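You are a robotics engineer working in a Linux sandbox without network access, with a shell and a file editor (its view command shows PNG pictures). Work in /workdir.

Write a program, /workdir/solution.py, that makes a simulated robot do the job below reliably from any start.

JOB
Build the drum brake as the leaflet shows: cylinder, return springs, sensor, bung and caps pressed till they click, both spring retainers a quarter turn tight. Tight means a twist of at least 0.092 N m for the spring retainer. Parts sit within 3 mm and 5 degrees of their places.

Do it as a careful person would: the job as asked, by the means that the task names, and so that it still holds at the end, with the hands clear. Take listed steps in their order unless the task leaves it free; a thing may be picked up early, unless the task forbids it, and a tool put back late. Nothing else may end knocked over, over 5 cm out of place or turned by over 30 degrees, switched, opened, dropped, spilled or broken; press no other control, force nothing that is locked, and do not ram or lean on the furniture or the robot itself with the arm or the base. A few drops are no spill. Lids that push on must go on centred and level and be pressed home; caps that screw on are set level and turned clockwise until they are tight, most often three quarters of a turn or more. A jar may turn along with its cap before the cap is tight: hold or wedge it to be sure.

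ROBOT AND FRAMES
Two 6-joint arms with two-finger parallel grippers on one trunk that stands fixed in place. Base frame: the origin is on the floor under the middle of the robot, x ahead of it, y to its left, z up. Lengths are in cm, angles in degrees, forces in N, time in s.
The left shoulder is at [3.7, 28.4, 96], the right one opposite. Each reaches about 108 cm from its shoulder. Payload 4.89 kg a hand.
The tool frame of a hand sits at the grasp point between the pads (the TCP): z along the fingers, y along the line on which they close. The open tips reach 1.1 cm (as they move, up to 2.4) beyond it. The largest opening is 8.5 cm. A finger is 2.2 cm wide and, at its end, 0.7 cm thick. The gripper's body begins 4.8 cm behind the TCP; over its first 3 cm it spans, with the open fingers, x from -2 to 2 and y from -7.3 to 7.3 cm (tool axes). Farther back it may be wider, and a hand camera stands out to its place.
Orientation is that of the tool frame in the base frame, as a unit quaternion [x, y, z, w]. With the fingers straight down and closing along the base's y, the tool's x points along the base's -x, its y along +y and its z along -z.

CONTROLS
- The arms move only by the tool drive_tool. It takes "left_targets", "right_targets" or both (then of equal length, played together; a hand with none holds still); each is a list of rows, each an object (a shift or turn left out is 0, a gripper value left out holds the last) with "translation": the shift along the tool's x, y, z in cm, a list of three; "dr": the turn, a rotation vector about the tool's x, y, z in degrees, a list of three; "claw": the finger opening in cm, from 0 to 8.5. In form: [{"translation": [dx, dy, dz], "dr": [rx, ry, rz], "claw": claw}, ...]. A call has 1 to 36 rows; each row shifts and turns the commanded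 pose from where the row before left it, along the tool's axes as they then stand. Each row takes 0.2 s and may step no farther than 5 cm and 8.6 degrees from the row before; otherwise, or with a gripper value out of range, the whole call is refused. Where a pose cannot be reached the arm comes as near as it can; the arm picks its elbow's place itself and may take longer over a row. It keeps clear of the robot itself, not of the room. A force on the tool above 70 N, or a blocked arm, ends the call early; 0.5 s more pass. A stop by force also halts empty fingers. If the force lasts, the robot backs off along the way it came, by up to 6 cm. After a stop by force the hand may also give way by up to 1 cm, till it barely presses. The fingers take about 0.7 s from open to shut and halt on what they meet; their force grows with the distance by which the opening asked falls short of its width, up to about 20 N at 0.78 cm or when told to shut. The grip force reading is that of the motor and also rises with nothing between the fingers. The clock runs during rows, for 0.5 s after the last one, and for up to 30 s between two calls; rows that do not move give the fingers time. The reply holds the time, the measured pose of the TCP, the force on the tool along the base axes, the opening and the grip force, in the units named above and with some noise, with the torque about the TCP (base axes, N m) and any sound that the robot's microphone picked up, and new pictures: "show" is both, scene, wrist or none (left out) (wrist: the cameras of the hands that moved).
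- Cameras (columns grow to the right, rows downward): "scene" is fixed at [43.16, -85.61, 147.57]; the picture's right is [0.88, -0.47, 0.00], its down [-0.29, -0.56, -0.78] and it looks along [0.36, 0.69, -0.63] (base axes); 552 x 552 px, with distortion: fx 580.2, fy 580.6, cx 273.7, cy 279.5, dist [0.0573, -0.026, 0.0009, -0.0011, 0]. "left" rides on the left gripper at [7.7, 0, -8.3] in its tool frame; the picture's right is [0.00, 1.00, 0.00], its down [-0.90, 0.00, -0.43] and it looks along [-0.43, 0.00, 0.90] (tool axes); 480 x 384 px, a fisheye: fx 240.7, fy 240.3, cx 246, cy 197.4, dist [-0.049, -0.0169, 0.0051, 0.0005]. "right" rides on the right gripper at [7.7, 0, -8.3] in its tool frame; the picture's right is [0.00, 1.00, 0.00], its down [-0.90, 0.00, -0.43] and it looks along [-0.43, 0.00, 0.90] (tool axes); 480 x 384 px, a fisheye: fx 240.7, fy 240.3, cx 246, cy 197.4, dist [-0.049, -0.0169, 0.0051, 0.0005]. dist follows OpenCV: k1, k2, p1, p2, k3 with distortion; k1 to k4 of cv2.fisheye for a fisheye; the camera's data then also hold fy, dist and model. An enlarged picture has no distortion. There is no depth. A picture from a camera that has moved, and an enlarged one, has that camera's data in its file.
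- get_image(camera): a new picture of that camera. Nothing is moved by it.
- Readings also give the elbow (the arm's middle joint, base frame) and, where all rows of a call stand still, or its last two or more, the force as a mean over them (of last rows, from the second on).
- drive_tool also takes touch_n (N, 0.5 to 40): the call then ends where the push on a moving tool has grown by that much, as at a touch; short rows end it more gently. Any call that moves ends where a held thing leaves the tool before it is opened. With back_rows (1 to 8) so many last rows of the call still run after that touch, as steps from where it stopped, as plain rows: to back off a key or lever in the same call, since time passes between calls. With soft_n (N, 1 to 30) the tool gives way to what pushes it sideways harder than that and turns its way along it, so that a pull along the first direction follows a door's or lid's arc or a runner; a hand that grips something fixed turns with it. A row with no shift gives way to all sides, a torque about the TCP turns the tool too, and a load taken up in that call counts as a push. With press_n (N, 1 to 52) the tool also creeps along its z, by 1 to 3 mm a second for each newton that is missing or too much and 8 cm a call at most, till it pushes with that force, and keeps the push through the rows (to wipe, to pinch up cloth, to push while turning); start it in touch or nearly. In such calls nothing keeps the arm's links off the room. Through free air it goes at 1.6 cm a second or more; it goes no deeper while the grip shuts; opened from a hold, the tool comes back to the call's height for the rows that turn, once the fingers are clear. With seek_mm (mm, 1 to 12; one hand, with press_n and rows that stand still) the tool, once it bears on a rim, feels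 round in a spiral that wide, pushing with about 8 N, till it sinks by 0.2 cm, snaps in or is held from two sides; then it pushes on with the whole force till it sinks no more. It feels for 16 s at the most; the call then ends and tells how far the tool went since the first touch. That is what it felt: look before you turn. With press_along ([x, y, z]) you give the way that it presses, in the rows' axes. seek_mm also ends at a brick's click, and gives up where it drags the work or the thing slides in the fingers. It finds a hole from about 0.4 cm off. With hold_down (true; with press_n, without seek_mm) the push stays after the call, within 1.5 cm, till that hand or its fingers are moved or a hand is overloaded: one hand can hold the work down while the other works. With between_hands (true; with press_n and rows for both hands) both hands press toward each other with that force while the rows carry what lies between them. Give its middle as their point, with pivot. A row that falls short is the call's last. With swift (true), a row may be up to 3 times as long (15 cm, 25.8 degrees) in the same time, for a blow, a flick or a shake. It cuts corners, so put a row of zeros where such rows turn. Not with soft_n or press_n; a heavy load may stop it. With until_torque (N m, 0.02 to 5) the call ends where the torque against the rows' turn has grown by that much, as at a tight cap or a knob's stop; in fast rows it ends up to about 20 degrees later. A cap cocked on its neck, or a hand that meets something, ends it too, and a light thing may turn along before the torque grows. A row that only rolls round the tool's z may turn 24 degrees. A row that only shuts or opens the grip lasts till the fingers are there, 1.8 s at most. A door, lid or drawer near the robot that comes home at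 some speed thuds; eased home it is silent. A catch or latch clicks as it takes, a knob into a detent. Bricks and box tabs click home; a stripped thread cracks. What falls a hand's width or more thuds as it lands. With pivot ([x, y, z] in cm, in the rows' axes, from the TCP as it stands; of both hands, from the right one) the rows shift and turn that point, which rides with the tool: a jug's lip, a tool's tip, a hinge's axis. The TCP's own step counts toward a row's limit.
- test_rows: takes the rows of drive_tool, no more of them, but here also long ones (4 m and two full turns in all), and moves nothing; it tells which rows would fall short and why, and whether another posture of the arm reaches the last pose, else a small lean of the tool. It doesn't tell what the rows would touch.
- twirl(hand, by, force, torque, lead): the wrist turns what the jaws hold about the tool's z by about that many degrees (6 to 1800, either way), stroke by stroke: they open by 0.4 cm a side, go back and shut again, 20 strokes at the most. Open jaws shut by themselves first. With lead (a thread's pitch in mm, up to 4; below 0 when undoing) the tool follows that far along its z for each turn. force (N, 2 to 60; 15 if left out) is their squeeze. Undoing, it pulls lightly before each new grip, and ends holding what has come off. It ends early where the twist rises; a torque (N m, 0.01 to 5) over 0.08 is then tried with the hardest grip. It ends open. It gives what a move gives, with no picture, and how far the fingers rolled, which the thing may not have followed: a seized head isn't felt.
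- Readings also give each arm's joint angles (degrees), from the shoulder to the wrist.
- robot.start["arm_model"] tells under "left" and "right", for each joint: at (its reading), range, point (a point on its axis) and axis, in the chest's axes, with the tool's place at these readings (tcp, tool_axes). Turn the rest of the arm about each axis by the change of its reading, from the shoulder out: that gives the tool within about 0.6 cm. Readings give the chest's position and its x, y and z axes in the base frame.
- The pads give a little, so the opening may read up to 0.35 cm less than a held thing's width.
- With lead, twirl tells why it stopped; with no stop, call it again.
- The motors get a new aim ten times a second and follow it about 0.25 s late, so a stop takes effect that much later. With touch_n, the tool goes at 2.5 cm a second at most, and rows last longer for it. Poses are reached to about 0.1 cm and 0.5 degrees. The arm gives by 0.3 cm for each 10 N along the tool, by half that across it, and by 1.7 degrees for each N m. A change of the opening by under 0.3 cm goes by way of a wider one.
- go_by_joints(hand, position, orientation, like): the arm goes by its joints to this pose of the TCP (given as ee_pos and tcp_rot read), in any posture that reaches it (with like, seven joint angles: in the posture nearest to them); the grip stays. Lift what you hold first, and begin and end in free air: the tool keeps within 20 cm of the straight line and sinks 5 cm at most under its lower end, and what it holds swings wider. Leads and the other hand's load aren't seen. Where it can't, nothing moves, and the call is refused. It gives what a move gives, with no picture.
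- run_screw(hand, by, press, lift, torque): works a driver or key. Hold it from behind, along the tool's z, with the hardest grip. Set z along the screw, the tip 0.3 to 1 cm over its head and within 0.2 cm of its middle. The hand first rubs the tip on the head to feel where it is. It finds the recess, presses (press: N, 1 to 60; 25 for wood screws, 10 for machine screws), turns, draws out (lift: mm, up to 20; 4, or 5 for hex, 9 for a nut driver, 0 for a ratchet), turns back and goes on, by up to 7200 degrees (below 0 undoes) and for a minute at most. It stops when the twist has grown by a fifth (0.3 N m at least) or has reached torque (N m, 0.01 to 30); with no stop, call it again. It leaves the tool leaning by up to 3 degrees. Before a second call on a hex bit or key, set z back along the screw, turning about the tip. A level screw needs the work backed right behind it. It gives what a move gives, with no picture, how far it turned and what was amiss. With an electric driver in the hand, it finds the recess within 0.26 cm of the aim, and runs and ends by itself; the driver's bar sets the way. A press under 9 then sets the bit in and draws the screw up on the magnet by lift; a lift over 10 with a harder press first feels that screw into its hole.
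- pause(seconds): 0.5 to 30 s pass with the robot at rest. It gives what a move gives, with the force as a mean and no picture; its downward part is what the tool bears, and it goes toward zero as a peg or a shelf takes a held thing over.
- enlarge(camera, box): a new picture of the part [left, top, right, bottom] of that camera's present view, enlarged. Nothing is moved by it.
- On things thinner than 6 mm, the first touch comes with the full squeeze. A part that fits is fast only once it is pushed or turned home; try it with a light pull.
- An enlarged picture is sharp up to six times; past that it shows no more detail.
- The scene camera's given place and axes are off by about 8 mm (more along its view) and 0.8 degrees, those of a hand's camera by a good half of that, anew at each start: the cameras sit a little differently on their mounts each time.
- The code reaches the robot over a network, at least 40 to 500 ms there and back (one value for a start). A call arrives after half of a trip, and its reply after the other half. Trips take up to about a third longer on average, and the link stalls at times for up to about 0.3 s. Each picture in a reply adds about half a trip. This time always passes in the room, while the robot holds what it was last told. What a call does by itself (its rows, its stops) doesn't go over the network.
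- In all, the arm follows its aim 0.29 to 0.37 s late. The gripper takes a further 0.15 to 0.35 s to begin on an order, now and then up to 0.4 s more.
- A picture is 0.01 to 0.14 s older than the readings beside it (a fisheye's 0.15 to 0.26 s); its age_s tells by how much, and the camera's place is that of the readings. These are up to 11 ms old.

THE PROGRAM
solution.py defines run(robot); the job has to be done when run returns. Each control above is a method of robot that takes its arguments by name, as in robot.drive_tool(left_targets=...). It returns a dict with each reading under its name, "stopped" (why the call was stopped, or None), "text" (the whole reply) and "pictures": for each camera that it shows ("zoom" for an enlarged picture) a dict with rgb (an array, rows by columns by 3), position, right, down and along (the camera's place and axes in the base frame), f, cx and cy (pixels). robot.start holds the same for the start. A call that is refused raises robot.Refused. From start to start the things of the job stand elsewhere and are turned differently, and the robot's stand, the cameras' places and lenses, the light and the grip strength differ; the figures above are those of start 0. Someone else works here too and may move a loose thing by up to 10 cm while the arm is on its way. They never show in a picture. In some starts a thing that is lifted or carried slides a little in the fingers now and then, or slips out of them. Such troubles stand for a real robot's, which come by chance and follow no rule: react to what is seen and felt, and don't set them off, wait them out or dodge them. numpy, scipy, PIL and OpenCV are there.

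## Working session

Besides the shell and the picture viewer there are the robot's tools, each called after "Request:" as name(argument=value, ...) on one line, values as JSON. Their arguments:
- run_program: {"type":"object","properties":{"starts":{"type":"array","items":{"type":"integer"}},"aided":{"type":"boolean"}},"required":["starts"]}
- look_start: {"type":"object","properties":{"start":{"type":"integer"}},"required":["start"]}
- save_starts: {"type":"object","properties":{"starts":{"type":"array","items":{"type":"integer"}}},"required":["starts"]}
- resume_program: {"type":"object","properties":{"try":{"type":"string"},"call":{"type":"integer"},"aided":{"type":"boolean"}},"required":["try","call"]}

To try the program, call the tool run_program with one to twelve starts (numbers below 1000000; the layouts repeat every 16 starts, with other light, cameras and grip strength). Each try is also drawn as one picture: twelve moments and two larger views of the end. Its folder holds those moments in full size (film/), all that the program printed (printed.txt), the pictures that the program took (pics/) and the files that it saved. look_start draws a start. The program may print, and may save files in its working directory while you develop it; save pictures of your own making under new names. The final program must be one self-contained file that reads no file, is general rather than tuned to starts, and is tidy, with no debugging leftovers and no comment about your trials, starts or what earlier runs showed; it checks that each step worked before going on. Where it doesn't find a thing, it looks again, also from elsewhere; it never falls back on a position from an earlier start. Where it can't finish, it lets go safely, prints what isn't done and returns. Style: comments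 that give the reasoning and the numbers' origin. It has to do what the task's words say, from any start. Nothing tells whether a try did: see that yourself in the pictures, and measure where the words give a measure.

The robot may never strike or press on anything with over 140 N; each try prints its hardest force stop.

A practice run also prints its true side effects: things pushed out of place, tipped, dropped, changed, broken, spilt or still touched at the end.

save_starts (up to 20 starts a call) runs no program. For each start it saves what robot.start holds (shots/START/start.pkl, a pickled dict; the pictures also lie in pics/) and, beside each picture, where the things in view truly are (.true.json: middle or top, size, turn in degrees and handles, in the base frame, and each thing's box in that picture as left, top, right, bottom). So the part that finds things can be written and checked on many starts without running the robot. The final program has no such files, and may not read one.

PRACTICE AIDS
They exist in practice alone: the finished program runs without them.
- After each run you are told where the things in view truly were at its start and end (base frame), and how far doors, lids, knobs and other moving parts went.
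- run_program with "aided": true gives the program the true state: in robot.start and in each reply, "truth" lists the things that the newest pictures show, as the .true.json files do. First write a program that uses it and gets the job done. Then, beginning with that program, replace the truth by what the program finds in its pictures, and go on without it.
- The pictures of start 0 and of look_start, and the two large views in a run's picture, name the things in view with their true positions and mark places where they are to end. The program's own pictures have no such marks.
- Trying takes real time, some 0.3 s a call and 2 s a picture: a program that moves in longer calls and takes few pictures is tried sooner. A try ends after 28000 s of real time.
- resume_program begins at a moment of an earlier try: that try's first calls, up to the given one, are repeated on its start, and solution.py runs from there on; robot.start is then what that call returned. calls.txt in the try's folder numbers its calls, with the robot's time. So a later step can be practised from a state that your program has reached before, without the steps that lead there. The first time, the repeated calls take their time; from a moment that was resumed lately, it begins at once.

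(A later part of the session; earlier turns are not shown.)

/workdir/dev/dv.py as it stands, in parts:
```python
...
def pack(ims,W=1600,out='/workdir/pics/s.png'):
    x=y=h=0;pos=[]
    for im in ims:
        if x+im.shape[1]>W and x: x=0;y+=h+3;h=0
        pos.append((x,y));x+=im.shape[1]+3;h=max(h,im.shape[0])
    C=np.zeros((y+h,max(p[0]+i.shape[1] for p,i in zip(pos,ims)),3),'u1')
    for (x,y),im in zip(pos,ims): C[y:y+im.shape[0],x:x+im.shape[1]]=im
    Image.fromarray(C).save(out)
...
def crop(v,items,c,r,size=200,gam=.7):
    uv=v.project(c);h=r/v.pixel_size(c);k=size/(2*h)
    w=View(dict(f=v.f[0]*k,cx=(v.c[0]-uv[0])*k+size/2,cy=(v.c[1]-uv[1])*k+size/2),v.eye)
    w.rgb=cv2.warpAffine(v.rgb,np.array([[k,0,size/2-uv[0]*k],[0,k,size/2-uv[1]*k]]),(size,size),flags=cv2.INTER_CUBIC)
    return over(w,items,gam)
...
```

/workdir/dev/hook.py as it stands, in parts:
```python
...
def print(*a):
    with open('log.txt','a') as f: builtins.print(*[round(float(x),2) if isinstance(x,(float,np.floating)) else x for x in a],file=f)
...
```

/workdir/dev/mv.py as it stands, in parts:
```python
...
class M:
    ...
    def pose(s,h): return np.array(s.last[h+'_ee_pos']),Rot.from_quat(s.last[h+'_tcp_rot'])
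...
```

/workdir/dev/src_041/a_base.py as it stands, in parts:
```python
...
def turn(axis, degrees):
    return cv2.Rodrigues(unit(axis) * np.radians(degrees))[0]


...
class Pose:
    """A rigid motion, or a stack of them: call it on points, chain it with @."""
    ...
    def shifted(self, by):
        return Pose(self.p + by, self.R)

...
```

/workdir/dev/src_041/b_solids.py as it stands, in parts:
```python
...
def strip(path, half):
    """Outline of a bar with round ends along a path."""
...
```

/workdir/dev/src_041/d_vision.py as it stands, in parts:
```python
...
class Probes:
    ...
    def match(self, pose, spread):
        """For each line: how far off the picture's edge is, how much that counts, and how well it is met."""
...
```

```bash
cd /workdir; for d in runs/039* runs/040* runs/042*; do echo -n "$(basename $d): "; awk '/^== /{k=$2 $3} k=="pivotcap" && /^== /{printf " | "} k=="pivotcap" && /insp/{s=$0; sub(/.*\] \[/,"",s); sub(/\].*/,"",s); split(s,a," "); printf "%s:%.0f ",$2,a[2]} k=="pivotcap" && /step/{printf "%s ",$2} k=="pivotcap" && / pop /{printf "POP "}' $d/log.txt; echo; done; cat dev/dv.py
```

```text
039_start64:  | 0.62:-1 seat  | 0.66:-2 seat 
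039_start65:  | 0.55:-7 seat  | 0.66:-0 seat 
039_start66:  | 0.63:-1 seat  | 0.63:-1 seat POP 0.63:-8 seat POP POP POP 0.64:0 seat POP POP POP 0.64:-0 seat 
039_start67:  | 0.64:0 seat  | 0.68:-2 seat 
039_start68:  | 0.64:-0 seat  | 0.6:-0 seat POP POP 0.62:-1 seat POP POP 0.58:0 seat POP 0.63:0 seat 
039_start69:  | 0.67:-1 seat  | 0.61:-0 seat 
039_start70: 
039_start72:  | 0.61:-9 seat  | 0.61:-1 seat 
040_start64:  | 0.59:-1 seat  | 0.58:-0 seat 
040_start68:  | 0.57:-0 seat  | 0.64:0 seat 
040_start70:  | 0.69:0 seat  | 0.62:-0 seat 
040_start71:  | 0.65:0 seat  | 0.6:-2 seat POP 
040_start73:  | 0.67:0 seat  | 0.72:0 seat 
040_start74:  | 0.62:-0 seat  | TROUBLE:58 0.54:-1 set 0.67:1 seat 
040_start75:  | 0.6:-1 seat  | 0.64:-1 seat POP POP POP 0.61:-1 seat 
040_start76:  | 0.72:-1 seat POP  | 0.66:-1 seat 
042_start85:  | 0.63:0 seat  | 0.59:-1 seat 
042_start86:  | 0.61:-1 seat  | 0.6:-12 set 0.6:-11 set 0.59:-11 set 0.57:-10 set 0.61:-1 seat 
042_start87:  | 0.61:-1 seat  | 0.58:-11 set 0.64:-8 seat POP POP POP 0.62:-8 seat POP 
042_start88:  | 0.57:-0 seat  | 0.66:1 seat 
042_start89:  | 0.64:0 seat  | 0.56:-0 seat 
042_start90:  | 0.66:-1 seat  | 0.59:-10 set 0.7:-2 seat 
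042_start91:  | 0.63:-1 seat  | 0.67:0 seat 
042_start92:  | 0.68:0 seat  | 0.64:-0 seat 
import glob,pickle,json,sys,os,time
for _f in sorted(glob.glob('/workdir/src/*.py')): exec(compile(open(_f).read(),_f,'exec'))
from PIL import Image
from sheet import sheet
np.set_printoptions(precision=3,suppress=True,linewidth=170,legacy='1.25')
CAL=pickle.load(open('/workdir/dev/cal.pkl','rb'))
if 'View' not in globals():
  class View:
    def __init__(s,pic,eye): s.rgb=pic['rgb'];s.eye=eye;s.f=np.array([pic['f'],pic.get('fy',pic['f'])]);s.c=np.array([pic['cx'],pic['cy']])
    def project(s,P):
        c=s.eye.inv(P);return c[...,:2]/c[...,2:]*s.f+s.c
def lv(f,s=0):
    p=pickle.load(open(f if f[0]=='/' else '/workdir/runs/'+f+'.pkl','rb'));m,Q=CAL[s][p['hand']]
    T=Pose(p['tcp'],Rotation.from_quat(p['quat']).as_matrix())
    v=View(p,T@Pose(m,Q.as_matrix()));v.tool=T;v.width=p.get('width',8.5);return v
def grid(v,o,ex,ey,xr,yr,s,step=1,gam=.7):
    """ex to the right, ey up"""
    xs=np.arange(xr[0],xr[1],1/s);ys=np.arange(yr[1],yr[0],-1/s);u,w=np.meshgrid(xs,ys)
    m=v.project(np.array(o)+u[...,None]*np.array(ex)+w[...,None]*np.array(ey)).astype('f4')
    im=cv2.remap(v.rgb,m,None,cv2.INTER_CUBIC);im=(255*(im/255.)**gam).astype('u1');ov=im.copy()
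    for a in np.arange(np.ceil(xr[0]/step)*step,xr[1],step): x=int(round((a-xr[0])*s));cv2.line(ov,(x,0),(x,9999),(0,255,255));cv2.putText(im,f'{a:g}',(x+1,10),0,.35,(255,0,0))
    for a in np.arange(np.ceil(yr[0]/step)*step,yr[1],step): y=int(round((yr[1]-a)*s));cv2.line(ov,(0,y),(9999,y),(0,255,255));cv2.putText(im,f'{a:g}',(0,y-1),0,.35,(255,0,0))
    return cv2.addWeighted(im,.75,ov,.25,0)
def pack(ims,W=1600,out='/workdir/pics/s.png'):
    x=y=h=0;pos=[]
    for im in ims:
        if x+im.shape[1]>W and x: x=0;y+=h+3;h=0
        pos.append((x,y));x+=im.shape[1]+3;h=max(h,im.shape[0])
    C=np.zeros((y+h,max(p[0]+i.shape[1] for p,i in zip(pos,ims)),3),'u1')
    for (x,y),im in zip(pos,ims): C[y:y+im.shape[0],x:x+im.shape[1]]=im
    Image.fromarray(C).save(out)
def sdir(s): return glob.glob(f'/workdir/runs/00[89]_start{s}')[0]
def mosaic0(s,res=8):
    hub=CAL[s]['hub'];xs=np.arange(38,-28,-1/res);ys=np.arange(62,-64,-1/res)
    G=np.stack(np.meshgrid(xs+hub[0],ys+hub[1],[75.],indexing='ij'),-1)[:,:,0];best=np.full(G.shape[:2],1e9);out=np.zeros(G.shape,'u1')
    for f in sorted(glob.glob(sdir(s)+'/tile*.pkl')):
        v=lv(f,s);m=v.project(G).astype('f4');c=norm((G-v.eye.p)[...,:2])+.001*np.abs(m-240).max(-1);c[np.abs(m-239.5).max(-1)>238]=1e9
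        k=c<best;out[k]=cv2.remap(v.rgb,m,None,cv2.INTER_LINEAR)[k];best[k]=c[k]
    return out
def over(v,items,gam=.7,size=None):
    im=(255*(v.rgb/255.)**gam).astype('u1');k=1
    if size: k=size/im.shape[0];im=cv2.resize(im,None,fx=k,fy=k,interpolation=cv2.INTER_AREA if k<1 else cv2.INTER_CUBIC)
    for b,p in items:
        P,T,w=b.visible_edges(p.inv(v.eye.p),2500)
        for q in (v.project(p(P))+.5)*k-.5:
            if 0<=q[0]<im.shape[1]-1 and 0<=q[1]<im.shape[0]-1: im[int(q[1]+.5),int(q[0]+.5)]=(255,0,255)
    return im
import re
def dimfit(text,cases,rounds=4,reach=.12,step=.1,most=500,fixed=False,prior=.15):
    """text: expression with name=value list first; cases: [(pose,[views])]"""
    head,expr=text.split(';',1);names=[t.split('=')[0].strip() for t in head.split(',')];x=np.array([float(t.split('=')[1]) for t in head.split(',')]);x0=x.copy()
    def solids(x): return eval(expr,{**globals(),**dict(zip(names,x))})
    def pts(x): return np.vstack([s.pose(np.vstack(list(s.edges(step)))[:,0]) for s in solids(x)])
    from scipy.spatial import cKDTree
    poses=[c[0] for c in cases]
    for it in range(rounds):
        B=Body(solids(x),step);P0=pts(x);tree=cKDTree(P0);D=[]
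        for i in range(len(x)):
            for e in(1e-4,-1e-4):
                P1=pts(x+e*np.eye(len(x))[i])
                if len(P1)==len(P0): D.append((P1-P0)/e);break
            else: D.append(P0*0);print('no derivative',names[i])
        D=np.array(D);n=len(x);N=np.zeros((n+6*len(cases),)*2);b=np.zeros(len(N));sc=[]
        r=reach*(1 if it<rounds/2 else .6)
        for k,(c,views) in enumerate(cases):
            if not fixed: f=Fit(B,poses[k],views,(.3,.12) if it==0 else (.08,),most=most);poses[k]=f.pose;sc.append(f.score)
            for v in views:
                p=Probes(B,poses[k],v,r,(),most)
                if not len(p.place): continue
                off,w,met=p.match(poses[k],r/3);idx=tree.query(p.place)[1]
                J=np.zeros((len(off),len(N)));J[:,:n]=np.einsum('kij,ij->ik',D[:,idx],p.across@poses[k].R)
                if not fixed: J[:,n+6*k:n+6*k+6]=np.c_[p.across,np.cross(p.start-poses[k](B.centre),p.across)]
                N+=J.T@(J*w[:,None]);b+=J.T@(off*w)
        N+=np.eye(len(N))*.05;N[:n,:n]+=np.eye(n)*prior;b[:n]+=prior*(x0-x)
        d=np.linalg.solve(N,b);x=x+d[:n]
        for k in range(len(cases)):
            s=d[n+6*k:n+6*k+6];poses[k]=poses[k].turned(from_rotvec(np.degrees(s[3:])),poses[k](B.centre)).shifted(s[:3])
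    print(', '.join(f'{a}={v:.3f}' for a,v in zip(names,x)),np.round(sc,2),[p.p for p in poses[:2]])
    return Body(solids(x),step),poses
def truth(s):
    return json.load(open(glob.glob(f'/workdir/shots/{s%16}/pics/*scene*.true.json')[0]))['things']
def lw(f):
    p=pickle.load(open(f,'rb'));v=View(p,Pose(*p['eye']));v.tool=Pose(*p['tool']);v.screens=[(hand_at(round(w,1)).body,Pose(a,b)) for w,a,b in p['hands']];v.name=os.path.basename(f)[:-4];return v
def lws(pat): return [lw(f) for f in sorted(glob.glob('/workdir/runs/'+pat+'.pkl'))]
def tops(s):
    m,B=pickle.load(open('/workdir/dev/cal2.pkl','rb'))[s];vs=lws(f'01[12]_start{s}/*top*')
    for v in vs: v.eye=v.tool@Pose(*m[v.name.endswith('right')])
    return vs,Pose(*B)
TN={'wheel cylinder':'wheel cylinder','brake piston':'piston','silver brake shoe':'silver shoe','blue brake shoe':'blue shoe','adjuster strut':'strut','yellow hold-down spring':'hold-down spring','handbrake lever':'lever','adjuster pawl':'pawl','white pivot cap':'pivot cap'}
def crop(v,items,c,r,size=200,gam=.7):
    uv=v.project(c);h=r/v.pixel_size(c);k=size/(2*h)
    w=View(dict(f=v.f[0]*k,cx=(v.c[0]-uv[0])*k+size/2,cy=(v.c[1]-uv[1])*k+size/2),v.eye)
    w.rgb=cv2.warpAffine(v.rgb,np.array([[k,0,size/2-uv[0]*k],[0,k,size/2-uv[1]*k]]),(size,size),flags=cv2.INTER_CUBIC)
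    return over(w,items,gam)
def label(im,t):
    im=np.ascontiguousarray(im);cv2.putText(im,t,(2,11),0,.4,(255,255,255),3);cv2.putText(im,t,(2,11),0,.4,(200,0,0));return im
def scene(s):
    vs,B=tops(s)
    for h in(vs[:6],vs[6:]):
        c=np.median(np.vstack([chroma(v.rgb[::9,::9]).reshape(-1,2) for v in h]),0)
        for v in h: v.cast=c
    mids=[B([-y*sd,x,BENCH+1.3]) for sd in(1,-1) for x,y in ((-9,13),(19,13),(19,32),(19,51),(-9,51),(-9,32))]
    d=pickle.load(open(f'/workdir/dev/det{s}.pkl','rb'));b=Bench(B,Pose(*d[-1]));b.parts=[Part(KINDS[k],Pose(p,R),sc) for k,p,R,sc in d[:-1]]
    return vs,mids,b
def sub(f,a,b):
    f=glob.glob(f'/workdir/src/{f}*')[0];s=open(f).read();assert s.count(a)==1,(f,a,s.count(a));open(f,'w').write(s.replace(a,b))
class FakeRobot:
    start=pickle.load(open('/workdir/shots/0/start.pkl','rb'))
def arms():
    E=Ears();A=[Arm(FakeRobot,'left',E),Arm(FakeRobot,'right',E)];A[0].other,A[1].other=A[1],A[0];return A
def lw(f):
    p=pickle.load(open(f,'rb'));v=View(p,Pose(*p['eye']));v.cast=p.get('cast');v.tool=Pose(*p['tool']);v.screens=[(hand_at(round(w,1)).body,Pose(a,b)) for w,a,b in p['hands']];v.name=os.path.basename(f)[:-4];return v
def unplain(t):
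    p=Part(KINDS[t[0]],Pose(t[1],t[2]),t[3]);p.seated=t[4];return p
def world(d,name='state0'):
    st=pickle.load(open(f'/workdir/runs/{d}/{name}.pkl','rb'));b=Bench(Pose(*st['brake']),Pose(*st['leaflet']));b.parts=[unplain(t) for t in st['parts']];b.update();return b,st
def sweep(d,st,b):
    vs=(lws(d+'/*sweep*') or lws(d+'/*overview*'))[:12]
    for v in vs: v.cast=st['casts'][v.name.endswith('right')]
    return vs,[b.brake([-y*sd,x,BENCH+1.3]) for sd in(1,-1) for x,y in ((-9,13),(19,13),(19,32),(19,51),(-9,51),(-9,32))]
def rss():
```

```bash
cd /workdir; cat src/d_vision.py; ls runs/042_start86 | grep -i pivot
```

```text
# ---------------------------------------------------------------------------- pictures

class View:
    """A picture with the pose of its camera."""

    def __init__(self, picture, eye):
        self.rgb, self.eye = picture.get('rgb'), eye
        self.f = np.array([picture['f'], picture.get('fy', picture['f'])])
        self.c = np.array([picture['cx'], picture['cy']])
        self.fisheye = picture['dist'] if picture.get('model') == 'fisheye' else None
        self.tool = None   # the pose of the hand that took it
        self.cast = None   # the chroma of the bench's beige as this camera shows it
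        self.screens = []  # (body, pose) of the hands, which may stand in the line of sight

    def project(self, points):
        local = (np.asarray(points) - self.eye.p) @ self.eye.R
        if self.fisheye is None:
            return local[..., :2] / np.maximum(local[..., 2:], 0.1) * self.f + self.c
        off = np.maximum(norm(local[..., :2]), 1e-9)
        theta = np.arctan2(off, local[..., 2])
        bent = theta * np.polyval([*self.fisheye[::-1], 1], theta ** 2)
        return local[..., :2] * (bent / off)[..., None] * self.f + self.c

    def ray(self, pixels):
        flat = (np.asarray(pixels) - self.c) / self.f
        return unit(np.concatenate([flat, np.ones_like(flat[..., :1])], -1) @ self.eye.R.T)

    def on_level(self, pixels, height):
        ray = self.ray(pixels)
        return self.eye.p + ray * (height - self.eye.p[2]) / ray[..., 2:]

    def shows(self, points, border=3):
        pixels = self.project(points)
        return ((pixels > border) & (pixels < np.array(self.rgb.shape[1::-1]) - 1 - border)).all(-1)

    def pixel_size(self, point):
        return (point - self.eye.p) @ self.eye.R[:, 2] / self.f[0]

    def sample(self, image, points):
        """Values of an image of this view at a two-dimensional array of points."""
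        return cv2.remap(image, self.project(points).astype(np.float32), None, cv2.INTER_LINEAR)

    def field(self):
        return edge_field(self.rgb)

    def tints(self):
        """For each pixel, the place of its colour in TINTS. The bounds lie halfway between the parts' colours."""
        rgb = cv2.GaussianBlur(self.rgb, (0, 0), 0.8)
        red, yellow = np.moveaxis(chroma(rgb) - self.cast, -1, 0)
        glaring = rgb[..., 0] > 235
        return np.select([red - yellow > 0.5, red > 0.33, (red < -0.3) & (yellow > 0), red + yellow < -0.38,
                          yellow > 0.29 - 0.25 * glaring, rgb.max(2) < 0.42 * np.percentile(rgb[::9, ::9], 80)],
                         range(1, len(TINTS))).astype(np.uint8)

    def tint_match(self, kind, pose):
        """From 0 to 1, how well the colours within the outline suit this kind; for a stack of poses too."""
        pixels = self.project(pose(kind.body.core[:60])).round().astype(int)
        seen = self.tints[np.clip(pixels[..., 1], 0, len(self.tints) - 1), np.clip(pixels[..., 0], 0, len(self.tints) - 1)]
        plain = (seen == 0) | (seen >= TINTS.index('yellow'))  # bare steel mirrors a yellow wall or a dark hand
        own = seen == TINTS.index(kind.tint) if kind.tint else plain
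        return np.minimum(own.mean(-1) / (0.2 if kind.round and kind.tint else 0.6), 1) * (own | plain).mean(-1)

    def explained(self, kind, pose):
        """The share of the picture's edges within a part's outline that its shape, or its coil, accounts for."""
        body = kind.body
        pixel = self.pixel_size(pose(body.centre))
        inside, edges = (self.project(pose(p)).round().astype(int)
                         for p in (body.core, body.visible_edges(pose.inv(self.eye.p), 1000)[0]))
        low, high = np.clip([edges.min(0), edges.max(0) + 1], 0, len(self.rgb))
        if (high - low).min() < 5:
            return 1.0

        def within(pixels, length):
            blank = np.ones((high - low)[::-1], np.uint8)
            blank[tuple((pixels[((pixels >= low) & (pixels < high)).all(1)] - low).T[::-1])] = 0
            return cv2.distanceTransform(blank, cv2.DIST_L2, 3) < length

        window = np.s_[low[1]:high[1], low[0]:high[0]]
        strength = np.clip(norm(self.field[window]) - 1.5, 0, 4) * within(inside, 0.1 / pixel)
        known = within(edges, max(0.09 / pixel, 1.6))
        if kind.tint:
            known |= within(np.argwhere(self.tints[window].T == TINTS.index(kind.tint)) + low, max(0.09 / pixel, 1.6))
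        faint = 1.5 / pixel
        return (strength[known].sum() + faint) / (strength.sum() + faint)


TINTS = [None, 'red', 'orange', 'green', 'blue', 'yellow', 'black']


def chroma(rgb):
    """Red over green and green over blue, as logarithms."""
    return -np.diff(np.log(rgb + np.float32(10)))


def edge_field(rgb, shown=..., blur=1.1):
    """Colour edges as vectors at twice the gradient's angle; a length of 1 is a just clear edge.

    The logarithm makes the contrast independent of the exposure. Most of any picture is plain,
    so the median gradient tells its grain.
    """
    image = cv2.GaussianBlur(np.log(rgb.astype(np.float32) + 30), (0, 0), blur)
    gx, gy = cv2.Scharr(image, -1, 1, 0, scale=1 / 32), cv2.Scharr(image, -1, 0, 1, scale=1 / 32)
    third = np.full((1, 3), 1 / 3, np.float32)
    a, b = cv2.transform(gx * gx - gy * gy, third), cv2.transform(2 * gx * gy, third)
    slope = np.sqrt(cv2.magnitude(a, b)) + 1e-9
    clear = max(0.008, 4 * float(np.median(slope[shown][::7])))
    return cv2.merge([a, b]) / (slope * clear)[..., None]


def variants(kind, pose):
    """Poses that a fit would not find its way to from this one: slid, rolled, tipped, or turned end for end."""
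    tipped = [turn(way, degrees) for degrees in (20, 45) for way in bearing(np.arange(0, 360, 60) + degrees)]
    if kind.bar:
        return ([pose @ Pose(R=turn(X, roll)) for roll in range(0, 360, 20)] + [pose @ Pose(R=turn(Z, 180))]
                + [pose @ Pose(along * X) for along in (-1.2, -0.6, 0.6, 1.2)])
    if kind in SHOES:
        return [pose @ Pose(R=turn(Z, degrees)) for degrees in (0, -4, 4, -8, 8, -12, 12, -16, 16)]
    if kind.round:
        tipped += [turn(X, 180) @ R for R in [np.eye(3), *tipped[6:]]]
    else:
        tipped = [turn(kind.grips[0].b - kind.grips[0].a, roll) for roll in (-45, -20, 20, 45)] + tipped[:6]
    return [pose] + [pose @ Pose().turned(R, kind.body.centre) for R in tipped]


class Probes:
    """Short search lines across a body's edges in one view, with the picture edges they cross."""

    def __init__(self, body, pose, view, reach, screens, most):
        eye = view.eye.p
        place, direction, weight = body.visible_edges(pose.inv(eye), most)
        points, direction = pose(place), direction @ pose.R.T
        across = np.cross(direction, unit(points - eye))
        self.wanted = weight @ norm(across)
        keep = view.shows(points) & (norm(across) > 0.25)
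        for other, where in [*screens, *view.screens]:
            keep[keep] = ~other.hides(where.inv(points[keep]), where.inv(eye), 9)
        self.place, self.start = place[keep], points[keep]
        self.weight, self.across = (weight * norm(across))[keep], unit(across[keep])
        self.pixel = view.pixel_size(pose(body.centre))
        count = int(np.clip(reach / self.pixel, 4, 30))
        shifts = np.linspace(-reach, reach, 2 * count + 1)
        self.shift = np.tile(shifts[1:-1], (len(self.start), 1))
        self.strength = np.zeros_like(self.shift)
        if not keep.any():
            return
        run = unit(view.project(self.start + 0.01 * direction[keep]) - view.project(self.start))
        doubled = np.c_[run[:, 1] ** 2 - run[:, 0] ** 2, -2 * run[:, 0] * run[:, 1]]
        field = view.sample(view.field, self.start[:, None] + shifts[:, None] * self.across[:, None])
        size = norm(field) + 1e-6
        profile = size * np.maximum(np.einsum('ijk,ik->ij', field, doubled) / size, 0) ** 3
        before, here, after = profile[:, :-2], profile[:, 1:-1], profile[:, 2:]
        peak = (here > before) & (here >= after)
        self.shift += peak * (after - before) / np.maximum(2 * here - before - after, 1e-6) * reach / count / 2
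        self.strength = peak * here

    def match(self, pose, spread):
        """For each line: how far off the picture's edge is, how much that counts, and how well it is met."""
        spread = max(spread, 1.1 * self.pixel)
        off = self.shift - np.einsum('ij,ij->i', pose(self.place) - self.start, self.across)[:, None]
        near = np.exp(-0.5 * (off / spread) ** 2)
        clear = self.strength ** 2 / (1 + self.strength ** 2)
        pull = near * clear * np.sqrt(np.minimum(self.strength, 9))  # of two edges, prefer the stronger
        total = pull.sum(1)
        return (pull * off).sum(1) / (total + 1e-9), self.weight * total / (total + 0.25), (near * clear).max(1)


class Fit:
    """The pose near a guess at which a body's edges lie best on those of the views.

    score is the share of the expected edges that the pictures show, weakest the same for the
    worst view, seen the share that nothing hides. belief is (pose, axes, give): a pose that is
    known beforehand, to within so many cm and degrees along and about these axes.
    """

    def __init__(self, body, pose, views, reaches=(0.4, 0.15, 0.08), screens=(), belief=None, most=200):
        for reach in reaches:
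            self.probes = [Probes(body, pose, view, reach, screens, most) for view in views]
            for spread in np.geomspace(reach / 2, reach / 6, 5):
                pose = self.improved(body, pose, spread, belief)
        self.pose, self.centre = pose, body.centre
        met = np.array([p.match(pose, 0.03)[2] @ p.weight for p in self.probes])
        weight = np.array([p.weight.sum() for p in self.probes])
        self.score = met.sum() / (weight.sum() + 1)
        self.weakest = ((met + 3 * self.score) / (weight + 3)).min()
        self.seen = weight.sum() / sum(p.wanted for p in self.probes)

    def misfit(self, pose):
        """Six numbers whose squares add up to how much worse the edges would lie at that pose."""
        off = np.r_[pose(self.centre) - self.pose(self.centre), np.radians(rotvec(pose.R @ self.pose.R.T))]
        return off @ np.linalg.cholesky(self.normal)

    def improved(self, body, pose, spread, belief):
        """One Gauss-Newton step; a little damping stills what the views leave open."""
        centre = pose(body.centre)
        normal = np.diag([0.1] * 3 + [0.02] * 3)
        target = np.zeros(6)
        for probes in self.probes:
            off, weight, _ = probes.match(pose, spread)
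            rows = np.c_[probes.across, np.cross(pose(probes.place) - centre, probes.across)]
            normal += rows.T @ (rows * weight[:, None])
            target += rows.T @ (off * weight)
        self.normal = normal.copy()
        if belief:
            known, axes, give = belief
            # edge errors go together along an edge, so one sample counts as good to only 1 mm
            rows = np.kron(np.eye(2), axes.T) * (0.1 / np.r_[give[:3], np.radians(give[3:])])[:, None]
            off = np.r_[known(body.centre) - centre, np.radians(rotvec(known.R @ pose.R.T))]
            normal += rows.T @ rows
            target += rows.T @ rows @ off
        step = np.linalg.solve(normal, target)
        return pose.turned(from_rotvec(np.degrees(step[3:])), centre).shifted(step[:3])


def right_way_round(kind, pose, views):
    """A strut fits almost as well end for end, so its thin star wheel is looked for by itself at both ends."""
    def wheel(at):
        return Fit(STAR_WHEEL, at, views, (0.15,), [(STRUT_ROD, at)], (at, np.eye(3), (0.02,) * 3 + (0.2,) * 3)).score

    other = pose @ Pose(R=turn(Z, 180))
    return other if kind is STRUT and wheel(other) > wheel(pose) + 0.1 else pose
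169_pivotca_pick_right.pkl
170_pivotca_inspect_right.pkl
171_pivotca_inspect_left.pkl
172_pivotca_bring_right.pkl
173_pivotca_views_of_right.pkl
174_pivotca_views_of_right.pkl
175_pivotca_pick_right.pkl
176_pivotca_inspect_right.pkl
177_pivotca_inspect_left.pkl
178_pivotca_views_of_right.pkl
179_pivotca_views_of_right.pkl
180_pivotca_pick_right.pkl
181_pivotca_inspect_right.pkl
182_pivotca_inspect_left.pkl
183_pivotca_views_of_right.pkl
184_pivotca_views_of_right.pkl
185_pivotca_pick_right.pkl
186_pivotca_inspect_right.pkl
187_pivotca_inspect_left.pkl
188_pivotca_views_of_right.pkl
189_pivotca_views_of_right.pkl
190_pivotca_pick_right.pkl
191_pivotca_inspect_right.pkl
192_pivotca_inspect_left.pkl
193_pivotca_views_of_right.pkl
194_pivotca_views_of_right.pkl
195_pivotca_pick_right.pkl
196_pivotca_inspect_right.pkl
197_pivotca_inspect_left.pkl
198_pivotca_bring_right.pkl
199_pivotca_views_of_right.pkl
200_pivotca_views_of_right.pkl
201_pivotca_views_of_right.pkl
202_pivotca_views_of_right.pkl
```

```bash
cd /workdir; ./dv <<'E'
ims=[]
for run,n in (('042_start86',176),('042_start86',186),('042_start86',196),('042_start87',220)):
    vs=lws(f'{run}/{n}_*')+lws(f'{run}/{n+1}_*')
    print([v.name for v in vs])
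    T=vs[0].tool
    # triangulate picture middles
    A=sum(np.eye(3)-np.outer(r,r) for v in vs for r in [v.ray(np.array(v.rgb.shape[:2])/2)]);b=sum((np.eye(3)-np.outer(r,r))@v.eye.p for v in vs for r in [v.ray(np.array(v.rgb.shape[:2])/2)])
    c=np.linalg.solve(A,b);print(T.inv(c))
    out=[]
    for d in range(-30,31,3):
        g=Pose((0,0,0),T.R@turn(Y,180+d));g=g.shifted(c-g(CAP.body.centre))
        f=Fit(CAP.body,g,vs,belief=(g,T.R,(.6,.1,.6,20,20,5)),most=300)
        z=T.R.T@f.pose.z
        out.append((f.score,f));print(f'{d}>{np.degrees(np.arctan2(-z[0],-z[2])):.0f}:{f.score:.2f}',end=' ')
    print()
    f=max(out,key=lambda t:t[0])[1]
    for v in vs: ims+=[crop(v,[],c,1.4,380),crop(v,[(CAP.body,f.pose)],c,1.4,380)]
pack(ims)
E
```

```text
['176_pivotca_inspect_right', '177_pivotca_inspect_left']
[0.157 0.021 2.062]
-30>-35:0.33 -27>-35:0.38 -24>-36:0.39 -21>-24:0.43 -18>-24:0.44 -15>-24:0.44 -12>-23:0.42 -9>2:0.59 -6>3:0.60 -3>3:0.60 0>3:0.60 3>3:0.60 6>3:0.60 9>3:0.60 12>3:0.60 15>3:0.60 18>4:0.59 21>14:0.63 24>14:0.63 27>14:0.63 30>14:0.64 
['186_pivotca_inspect_right', '187_pivotca_inspect_left']
[ 0.121 -0.064  2.008]
-30>-38:0.27 -27>-38:0.39 -24>-38:0.41 -21>-30:0.33 -18>-25:0.41 -15>-24:0.43 -12>-23:0.44 -9>3:0.60 -6>4:0.60 -3>4:0.60 0>4:0.60 3>4:0.60 6>4:0.60 9>4:0.60 12>4:0.58 15>4:0.58 18>15:0.62 21>15:0.63 24>15:0.63 27>15:0.63 30>15:0.63 
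['196_pivotca_inspect_right', '197_pivotca_inspect_left']
[ 0.077 -0.037  1.964]
-30>-36:0.32 -27>-37:0.37 -24>-34:0.33 -21>-28:0.37 -18>-25:0.42 -15>-23:0.41 -12>-23:0.40 -9>3:0.59 -6>3:0.59 -3>3:0.59 0>3:0.59 3>4:0.59 6>4:0.59 9>4:0.59 12>4:0.59 15>5:0.59 18>14:0.62 21>15:0.61 24>15:0.61 27>14:0.63 30>14:0.65 
['220_pivotca_inspect_left', '221_pivotca_inspect_right']
[ 0.05  -0.007  2.081]
-30>-40:0.47 -27>-40:0.47 -24>-40:0.47 -21>-40:0.47 -18>-39:0.48 -15>-39:0.48 -12>-11:0.60 -9>-9:0.64 -6>-9:0.64 -3>-9:0.64 0>-9:0.64 3>-2:0.66 6>-2:0.66 9>-2:0.66 12>-2:0.66 15>-1:0.66 18>-1:0.66 21>-1:0.66 24>13:0.56 27>38:0.49 30>38:0.48 
```

View /workdir/pics/s.png

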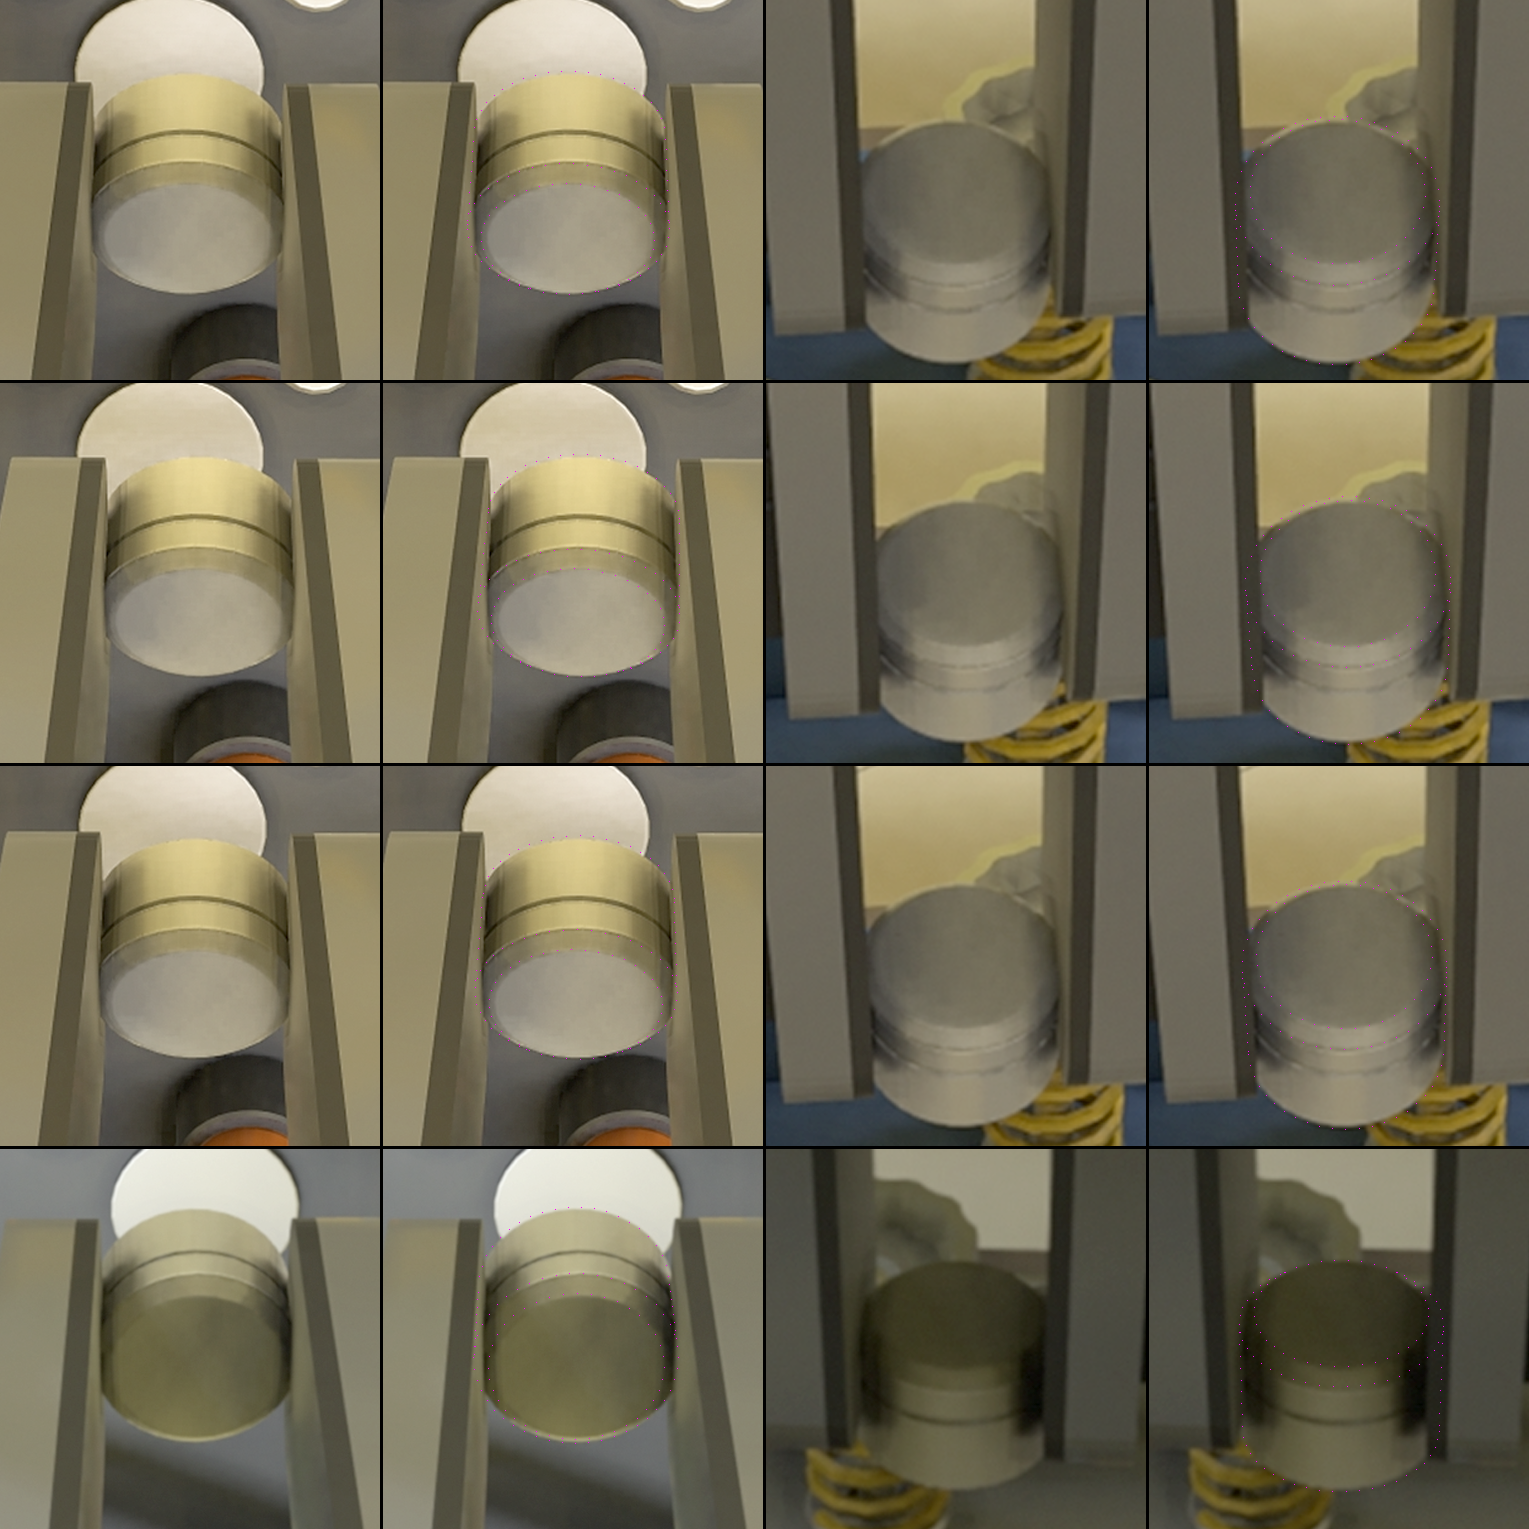

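```bash
cd /workdir; grep -n "_PROFILE =" -A1 src/c_shapes.py; python - <<'E'
import glob,re,collections
D=collections.defaultdict(list)
for f in sorted(glob.glob('runs/03[89]*/log.txt')+glob.glob('runs/04*/log.txt')):
    for l in open(f):
        if l.startswith('== '): k=re.sub(r' \d.*','',l[3:].strip())
        m=re.match(r'  insp (\S+) \S+ \S+ \[(.*?)\] \[(.*?)\]',l)
        if m: D[k].append(round(float(m[3].split()[1])))
for k,v in D.items(): print(k,sorted(v))
E
sed -n 1,140p src/b_solids.py
```

```text
104:PISTON_PROFILE = [(0, -1.9), (0.81, -1.9), (0.95, -1.76), (0.95, -1.5), (0.96, -1.5), (0.96, -1.2), (0.95, -1.2),
105-                  (0.95, 0.11), (1.3, 0.11), (1.3, 0.52), (1.2, 0.62), (1.3, 0.72), (1.3, 1.15), (1.095, 1.31),
--
107:BUNG_PROFILE = [(0, 0), (0.53, 0), (0.65, 0.12), (0.65, 0.69), (1, 0.69), (1, 0.94), (0.78, 1.1), (0.65, 1.1),
108-                (0.65, 2.2), (0.55, 2.3), (0, 2.3)]
109:SENSOR_PROFILE = [(0, 0), (0.335, 0), (0.445, 0.11), (0.445, 1.42), (0.79, 1.42), (0.79, 3.05), (0.67, 3.17),
110-                  (0.59, 3.17), (0.59, 4), (0.41, 4), (0.41, 3.17), (0, 3.17)]
111:HOLD_DOWN_PROFILE = [(0.26, 0), (0.73, 0), (0.73, 0.15), (0.69, 0.15), (0.69, 2.05), (0.73, 2.05), (0.73, 2.2),
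112-                     (0.26, 2.2)]
113:RETAINER_PROFILE = [(0.25, 0), (0.976, 0), (0.976, 0.9), (0.79, 0.9), (0.69, 0.53), (0.25, 0.53)]
114:CAP_PROFILE = [(0.3, 0), (0.745, 0), (0.745, 0.91), (0.635, 1), (0, 1), (0, 0.7), (0.3, 0.7)]
115-
wheel cylinder [-4, -3, -3, -2, -2, -2, -2, -2, -2, -2, -1, -1, -1, 0, 0, 0, 0, 0, 0, 0, 0, 0, 0, 0, 0, 0, 0, 0, 0, 0, 0, 0, 0, 1, 1, 1, 1, 1]
piston [-1, -1, -1, -1, 0, 0, 0, 0, 0, 0, 0, 0, 0, 0, 0, 0, 0, 0, 0, 0, 0, 0, 0, 0, 0, 0, 0, 0, 0, 0, 0, 0, 0, 0, 0, 0, 0, 0, 0, 0, 0, 0, 0, 0, 0, 0, 0, 0, 0, 0, 0, 0, 0, 0, 0, 0, 0, 0, 0, 0, 0, 0, 0, 0, 0, 0, 0, 0, 0, 0, 0, 0, 0, 0, 0, 0, 0, 0, 0, 0, 0, 0, 1, 3, 3, 3]
bung [-1, -1, -1, -1, -1, 0, 0, 0, 0, 0, 0, 0, 0, 0, 0, 0, 0, 0, 0, 0, 1, 1, 1, 1, 1, 1, 1, 1, 1, 1, 1, 1, 1, 1, 1, 1, 1]
sensor [-1, 0, 0, 0, 0, 0, 0, 0, 0, 0, 0, 0, 0, 0, 0, 0, 0, 0, 0, 0, 0, 0, 0, 0, 0, 0, 0, 0, 0, 0, 0, 1]
blue shoe [0, 0, 0, 0, 0, 0, 0, 0, 0, 0, 0, 0, 0, 0, 0, 0, 0, 0, 0, 0, 0, 0, 0, 0, 0, 0, 0, 0, 0, 1, 1, 1, 2, 2]
silver shoe [-4, -1, -1, -1, 0, 0, 0, 0, 0, 0, 0, 0, 0, 0, 0, 0, 0, 0, 0, 0, 0, 0, 0, 0, 0, 0, 0, 0, 0, 0, 0, 0, 1]
strut [0, 0, 0, 0, 0, 0, 0, 0, 0, 0, 0, 0, 0, 0, 0, 0, 0, 0, 0, 0, 0, 0, 0, 0, 0, 0, 0, 0, 0, 0, 0, 0, 0, 1]
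red return spring [-4, -4, -2, -1, 0, 0, 0, 0, 0, 0, 0, 0, 0, 0, 0, 0, 0, 0, 0, 0, 0, 0, 0, 0, 0, 0, 0, 0, 0, 0, 0, 0, 0, 0, 0, 0, 0, 0, 0, 0, 0, 0, 0, 0, 0, 0, 0, 0, 0, 0, 0, 0, 0, 0, 0, 0, 0, 0, 0, 0, 0, 0, 1, 1, 1, 1, 1, 1, 3]
green return spring [-9, -3, -1, -1, -1, 0, 0, 0, 0, 0, 0, 0, 0, 0, 0, 0, 0, 0, 0, 0, 0, 0, 0, 0, 0, 0, 0, 0, 0, 0, 0, 0, 0, 0, 1, 1, 1, 1, 1, 1, 1, 1, 1, 1, 1, 1, 1, 1, 1, 1, 1, 1, 1, 2, 2, 2, 2, 3, 3, 3, 3]
hold-down spring [-4, -4, -3, -3, -3, -3, -2, -2, -2, -2, -2, -2, -2, -2, -2, -2, -2, -2, -1, -1, -1, -1, -1, -1, -1, -1, -1, -1, -1, -1, -1, -1, -1, -1, 0, 0, 0, 0, 0, 0, 0, 1, 1, 1, 1, 1, 1, 1, 1, 1, 1, 1, 1, 1, 1, 1, 2, 2, 2, 2, 3, 3, 3, 5]
spring retainer [-4, -3, -2, -2, -1, -1, -1, -1, -1, -1, -1, -1, -1, -1, -1, -1, -1, -1, -1, -1, -1, -1, -1, -1, -1, -1, -1, -1, -1, -1, -1, -1, -1, -1, -1, -1, 0, 0, 0, 0, 0, 0, 0, 0, 0, 0, 0, 0, 0, 0, 0, 0, 0, 0, 0, 0, 0, 0, 0, 0, 0, 0, 0, 0, 0, 0, 0, 0, 0, 0, 0, 1, 1, 1, 1, 1, 8]
pawl [-4, -1, -1, -1, -1, -1, -1, -1, -1, -1, 0, 0, 0, 0, 0, 0, 0, 0, 0, 0, 0, 0, 0, 0, 0, 0, 0, 0, 0, 0, 0, 0, 0, 0, 0, 0, 0, 0, 0, 0, 0, 1, 1, 1, 1, 1, 1, 2, 2, 3]
lever [-13, -1, -1, -1, -1, 0, 0, 0, 0, 0, 0, 0, 0, 0, 0, 0, 0, 0, 0, 0, 0, 0, 0, 0, 0, 0, 0, 0, 1, 1, 1, 1, 2, 3, 3]
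pivot cap [-12, -11, -11, -11, -10, -10, -9, -8, -8, -8, -7, -3, -2, -2, -2, -2, -1, -1, -1, -1, -1, -1, -1, -1, -1, -1, -1, -1, -1, -1, -1, -1, -1, -1, -1, -1, -1, -1, 0, 0, 0, 0, 0, 0, 0, 0, 0, 0, 0, 0, 0, 0, 0, 0, 0, 0, 0, 0, 0, 0, 0, 0, 0, 0, 0, 0, 0, 0, 0, 0, 0, 0, 0, 1, 1, 1, 1, 1, 1, 3]


# ---------------------------------------------------------------------------- solids

FAR = 1.2    # distances to a solid are known up to here; no clearance that is asked for is larger
CELL = 0.02  # raster of the distance maps


def stations(a, b, step):
    """Evenly spread points on the line from a to b, about a step apart."""
    n = max(1, round(norm(b - a) / step))
    return a + (np.arange(n)[:, None] + 0.5) / n * (b - a)


def edge_rows(points, tangent, normal_a, normal_b):
    """Edge samples as rows of place, direction and the normals of the two faces that meet."""
    return np.stack(np.broadcast_arrays(points, tangent, normal_a, normal_b), -2).reshape(-1, 4, 3)


class Outline:
    """Signed distance to closed loops in a plane; a loop inside another is a hole."""

    def __init__(self, loops):
        self.low = np.vstack(loops).min(0) - FAR
        size = np.ceil((np.vstack(loops).max(0) + FAR - self.low) / CELL).astype(int) + 2
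        mask = np.zeros(size[::-1], np.uint8)
        cv2.fillPoly(mask, [np.round((loop - self.low) / CELL).astype(np.int32) for loop in loops], 1)
        inside, outside = (cv2.distanceTransform(m, cv2.DIST_L2, 5) for m in (mask, 1 - mask))
        # hundredths of a cm fit a byte
        self.map = np.clip((outside - inside + mask) * CELL * 100, -120, 120).astype(np.int8)

    def __call__(self, u, v):
        rows, columns = self.map.shape
        i = np.clip((v - self.low[1]) / CELL + 0.5, 0, rows - 1).astype(int)
        j = np.clip((u - self.low[0]) / CELL + 0.5, 0, columns - 1).astype(int)
        return self.map[i, j] / 100


class Turned:
    """A solid of revolution; its profile of (radius, height) runs out, up and back in."""

    def __init__(self, profile, at=(0, 0, 0), axis=Z):
        self.profile = np.array(profile, float)
        self.pose = Pose(at, swing(Z, axis))
        r, z = self.profile.T
        self.low, self.high = np.array([-r.max(), -r.max(), z.min()]), np.array([r.max(), r.max(), z.max()])

    def outline(self):
        r, z = self.profile.T
        return Outline([np.c_[np.where(r > 0, r, -FAR), z]])  # the axis is no surface

    def distance(self, p):
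        return self.outline(np.hypot(p[:, 0], p[:, 1]), p[:, 2])

    def edges(self, step):
        corners, following = self.profile, np.roll(self.profile, -1, 0)
        runs = unit(following - corners)
        normals = np.c_[runs[:, 1], -runs[:, 0]]

        def spun(rz, degrees):
            return rz[..., :1] * bearing(degrees) + rz[..., 1:] * Z

        for i, (a, b) in enumerate(zip(corners, following)):
            if a[0] > 0:
                around = np.linspace(0, 360, max(6, round(2 * np.pi * a[0] / step)), endpoint=False)
                yield edge_rows(spun(a, around), bearing(around + 90),
                                spun(normals[i - 1], around), spun(normals[i], around))
            if max(a[0], b[0]) > 0 and abs(runs[i, 1]) > 0.05:
                half = min(15.0, 4 / np.sqrt(max(a[0], b[0])))  # facets within 0.03 mm of round
                around = np.arange(0, 360, 2 * half)
                yield edge_rows(spun(stations(a, b, step)[:, None], around), spun(runs[i], around),
                                spun(normals[i], around - half), spun(normals[i], around + half))


class Slab:
    """A flat solid: an anticlockwise outline with round holes (x, y, radius), between two heights."""

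    def __init__(self, loop, bottom, top, holes=(), pose=Pose()):
        self.loops = [np.array(loop, float)] + [arc((x, y), r, 360, 0)[:-1] for x, y, r in holes]
        self.pose = pose
        self.low, self.high = np.r_[self.loops[0].min(0), bottom], np.r_[self.loops[0].max(0), top]

    def outline(self):
        return Outline(self.loops)

    def distance(self, p):
        across = self.outline(p[:, 0], p[:, 1])
        along = np.maximum(self.low[2] - p[:, 2], p[:, 2] - self.high[2])
        return np.where((across > 0) & (along > 0), np.hypot(across, along), np.maximum(across, along))

    def edges(self, step):
        bottom, top = self.low[2] * Z, self.high[2] * Z
        for loop in self.loops:
            corners = np.c_[loop, np.zeros(len(loop))]
            following = np.roll(corners, -1, 0)
            runs = unit(following - corners)
            normals = np.cross(runs, Z)
            for i, (a, b) in enumerate(zip(corners, following)):
                yield edge_rows(stations(a, b, step) + bottom, runs[i], normals[i], -Z)
                yield edge_rows(stations(a, b, step) + top, runs[i], normals[i], Z)
                yield edge_rows(stations(a + bottom, a + top, step), Z, normals[i - 1], normals[i])


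class Box(Slab):
    """A block given by its three spans."""

    def __init__(self, xs, ys, zs, pose=Pose()):
        (x0, x1), (y0, y1) = sorted(xs), sorted(ys)
        super().__init__([(x0, y0), (x1, y0), (x1, y1), (x0, y1)], *sorted(zs), pose=pose)

    def distance(self, p):
        out = np.maximum(self.low - p, p - self.high)
        return norm(np.maximum(out, 0)) + np.minimum(out.max(1), 0)


def arc(centre, radius, first, last):
    step = min(22.0, 10 / np.sqrt(radius))
    degrees = np.linspace(first, last, int(abs(last - first) / step) + 2)
    return centre + radius * bearing(degrees)[:, :2]


def strip(path, half):
    """Outline of a bar with round ends along a path."""
    def one_side(points):
        runs = unit(np.diff(points, axis=0))
        right = np.c_[runs[:, 1], -runs[:, 0]]
        bends = [p + half * (a + b) / (1 + a @ b) for p, a, b in zip(points[1:], right, right[1:])]
        return bends + list(arc(points[-1], half, heading(right[-1]), heading(right[-1]) + 180))

    path = np.array(path, float)
    return one_side(path) + one_side(path[::-1])


def rod(a, b, radius):
    length = norm(np.subtract(b, a))
    return Turned([(0, 0), (radius, 0), (radius, length), (0, length)], a, np.subtract(b, a))
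```

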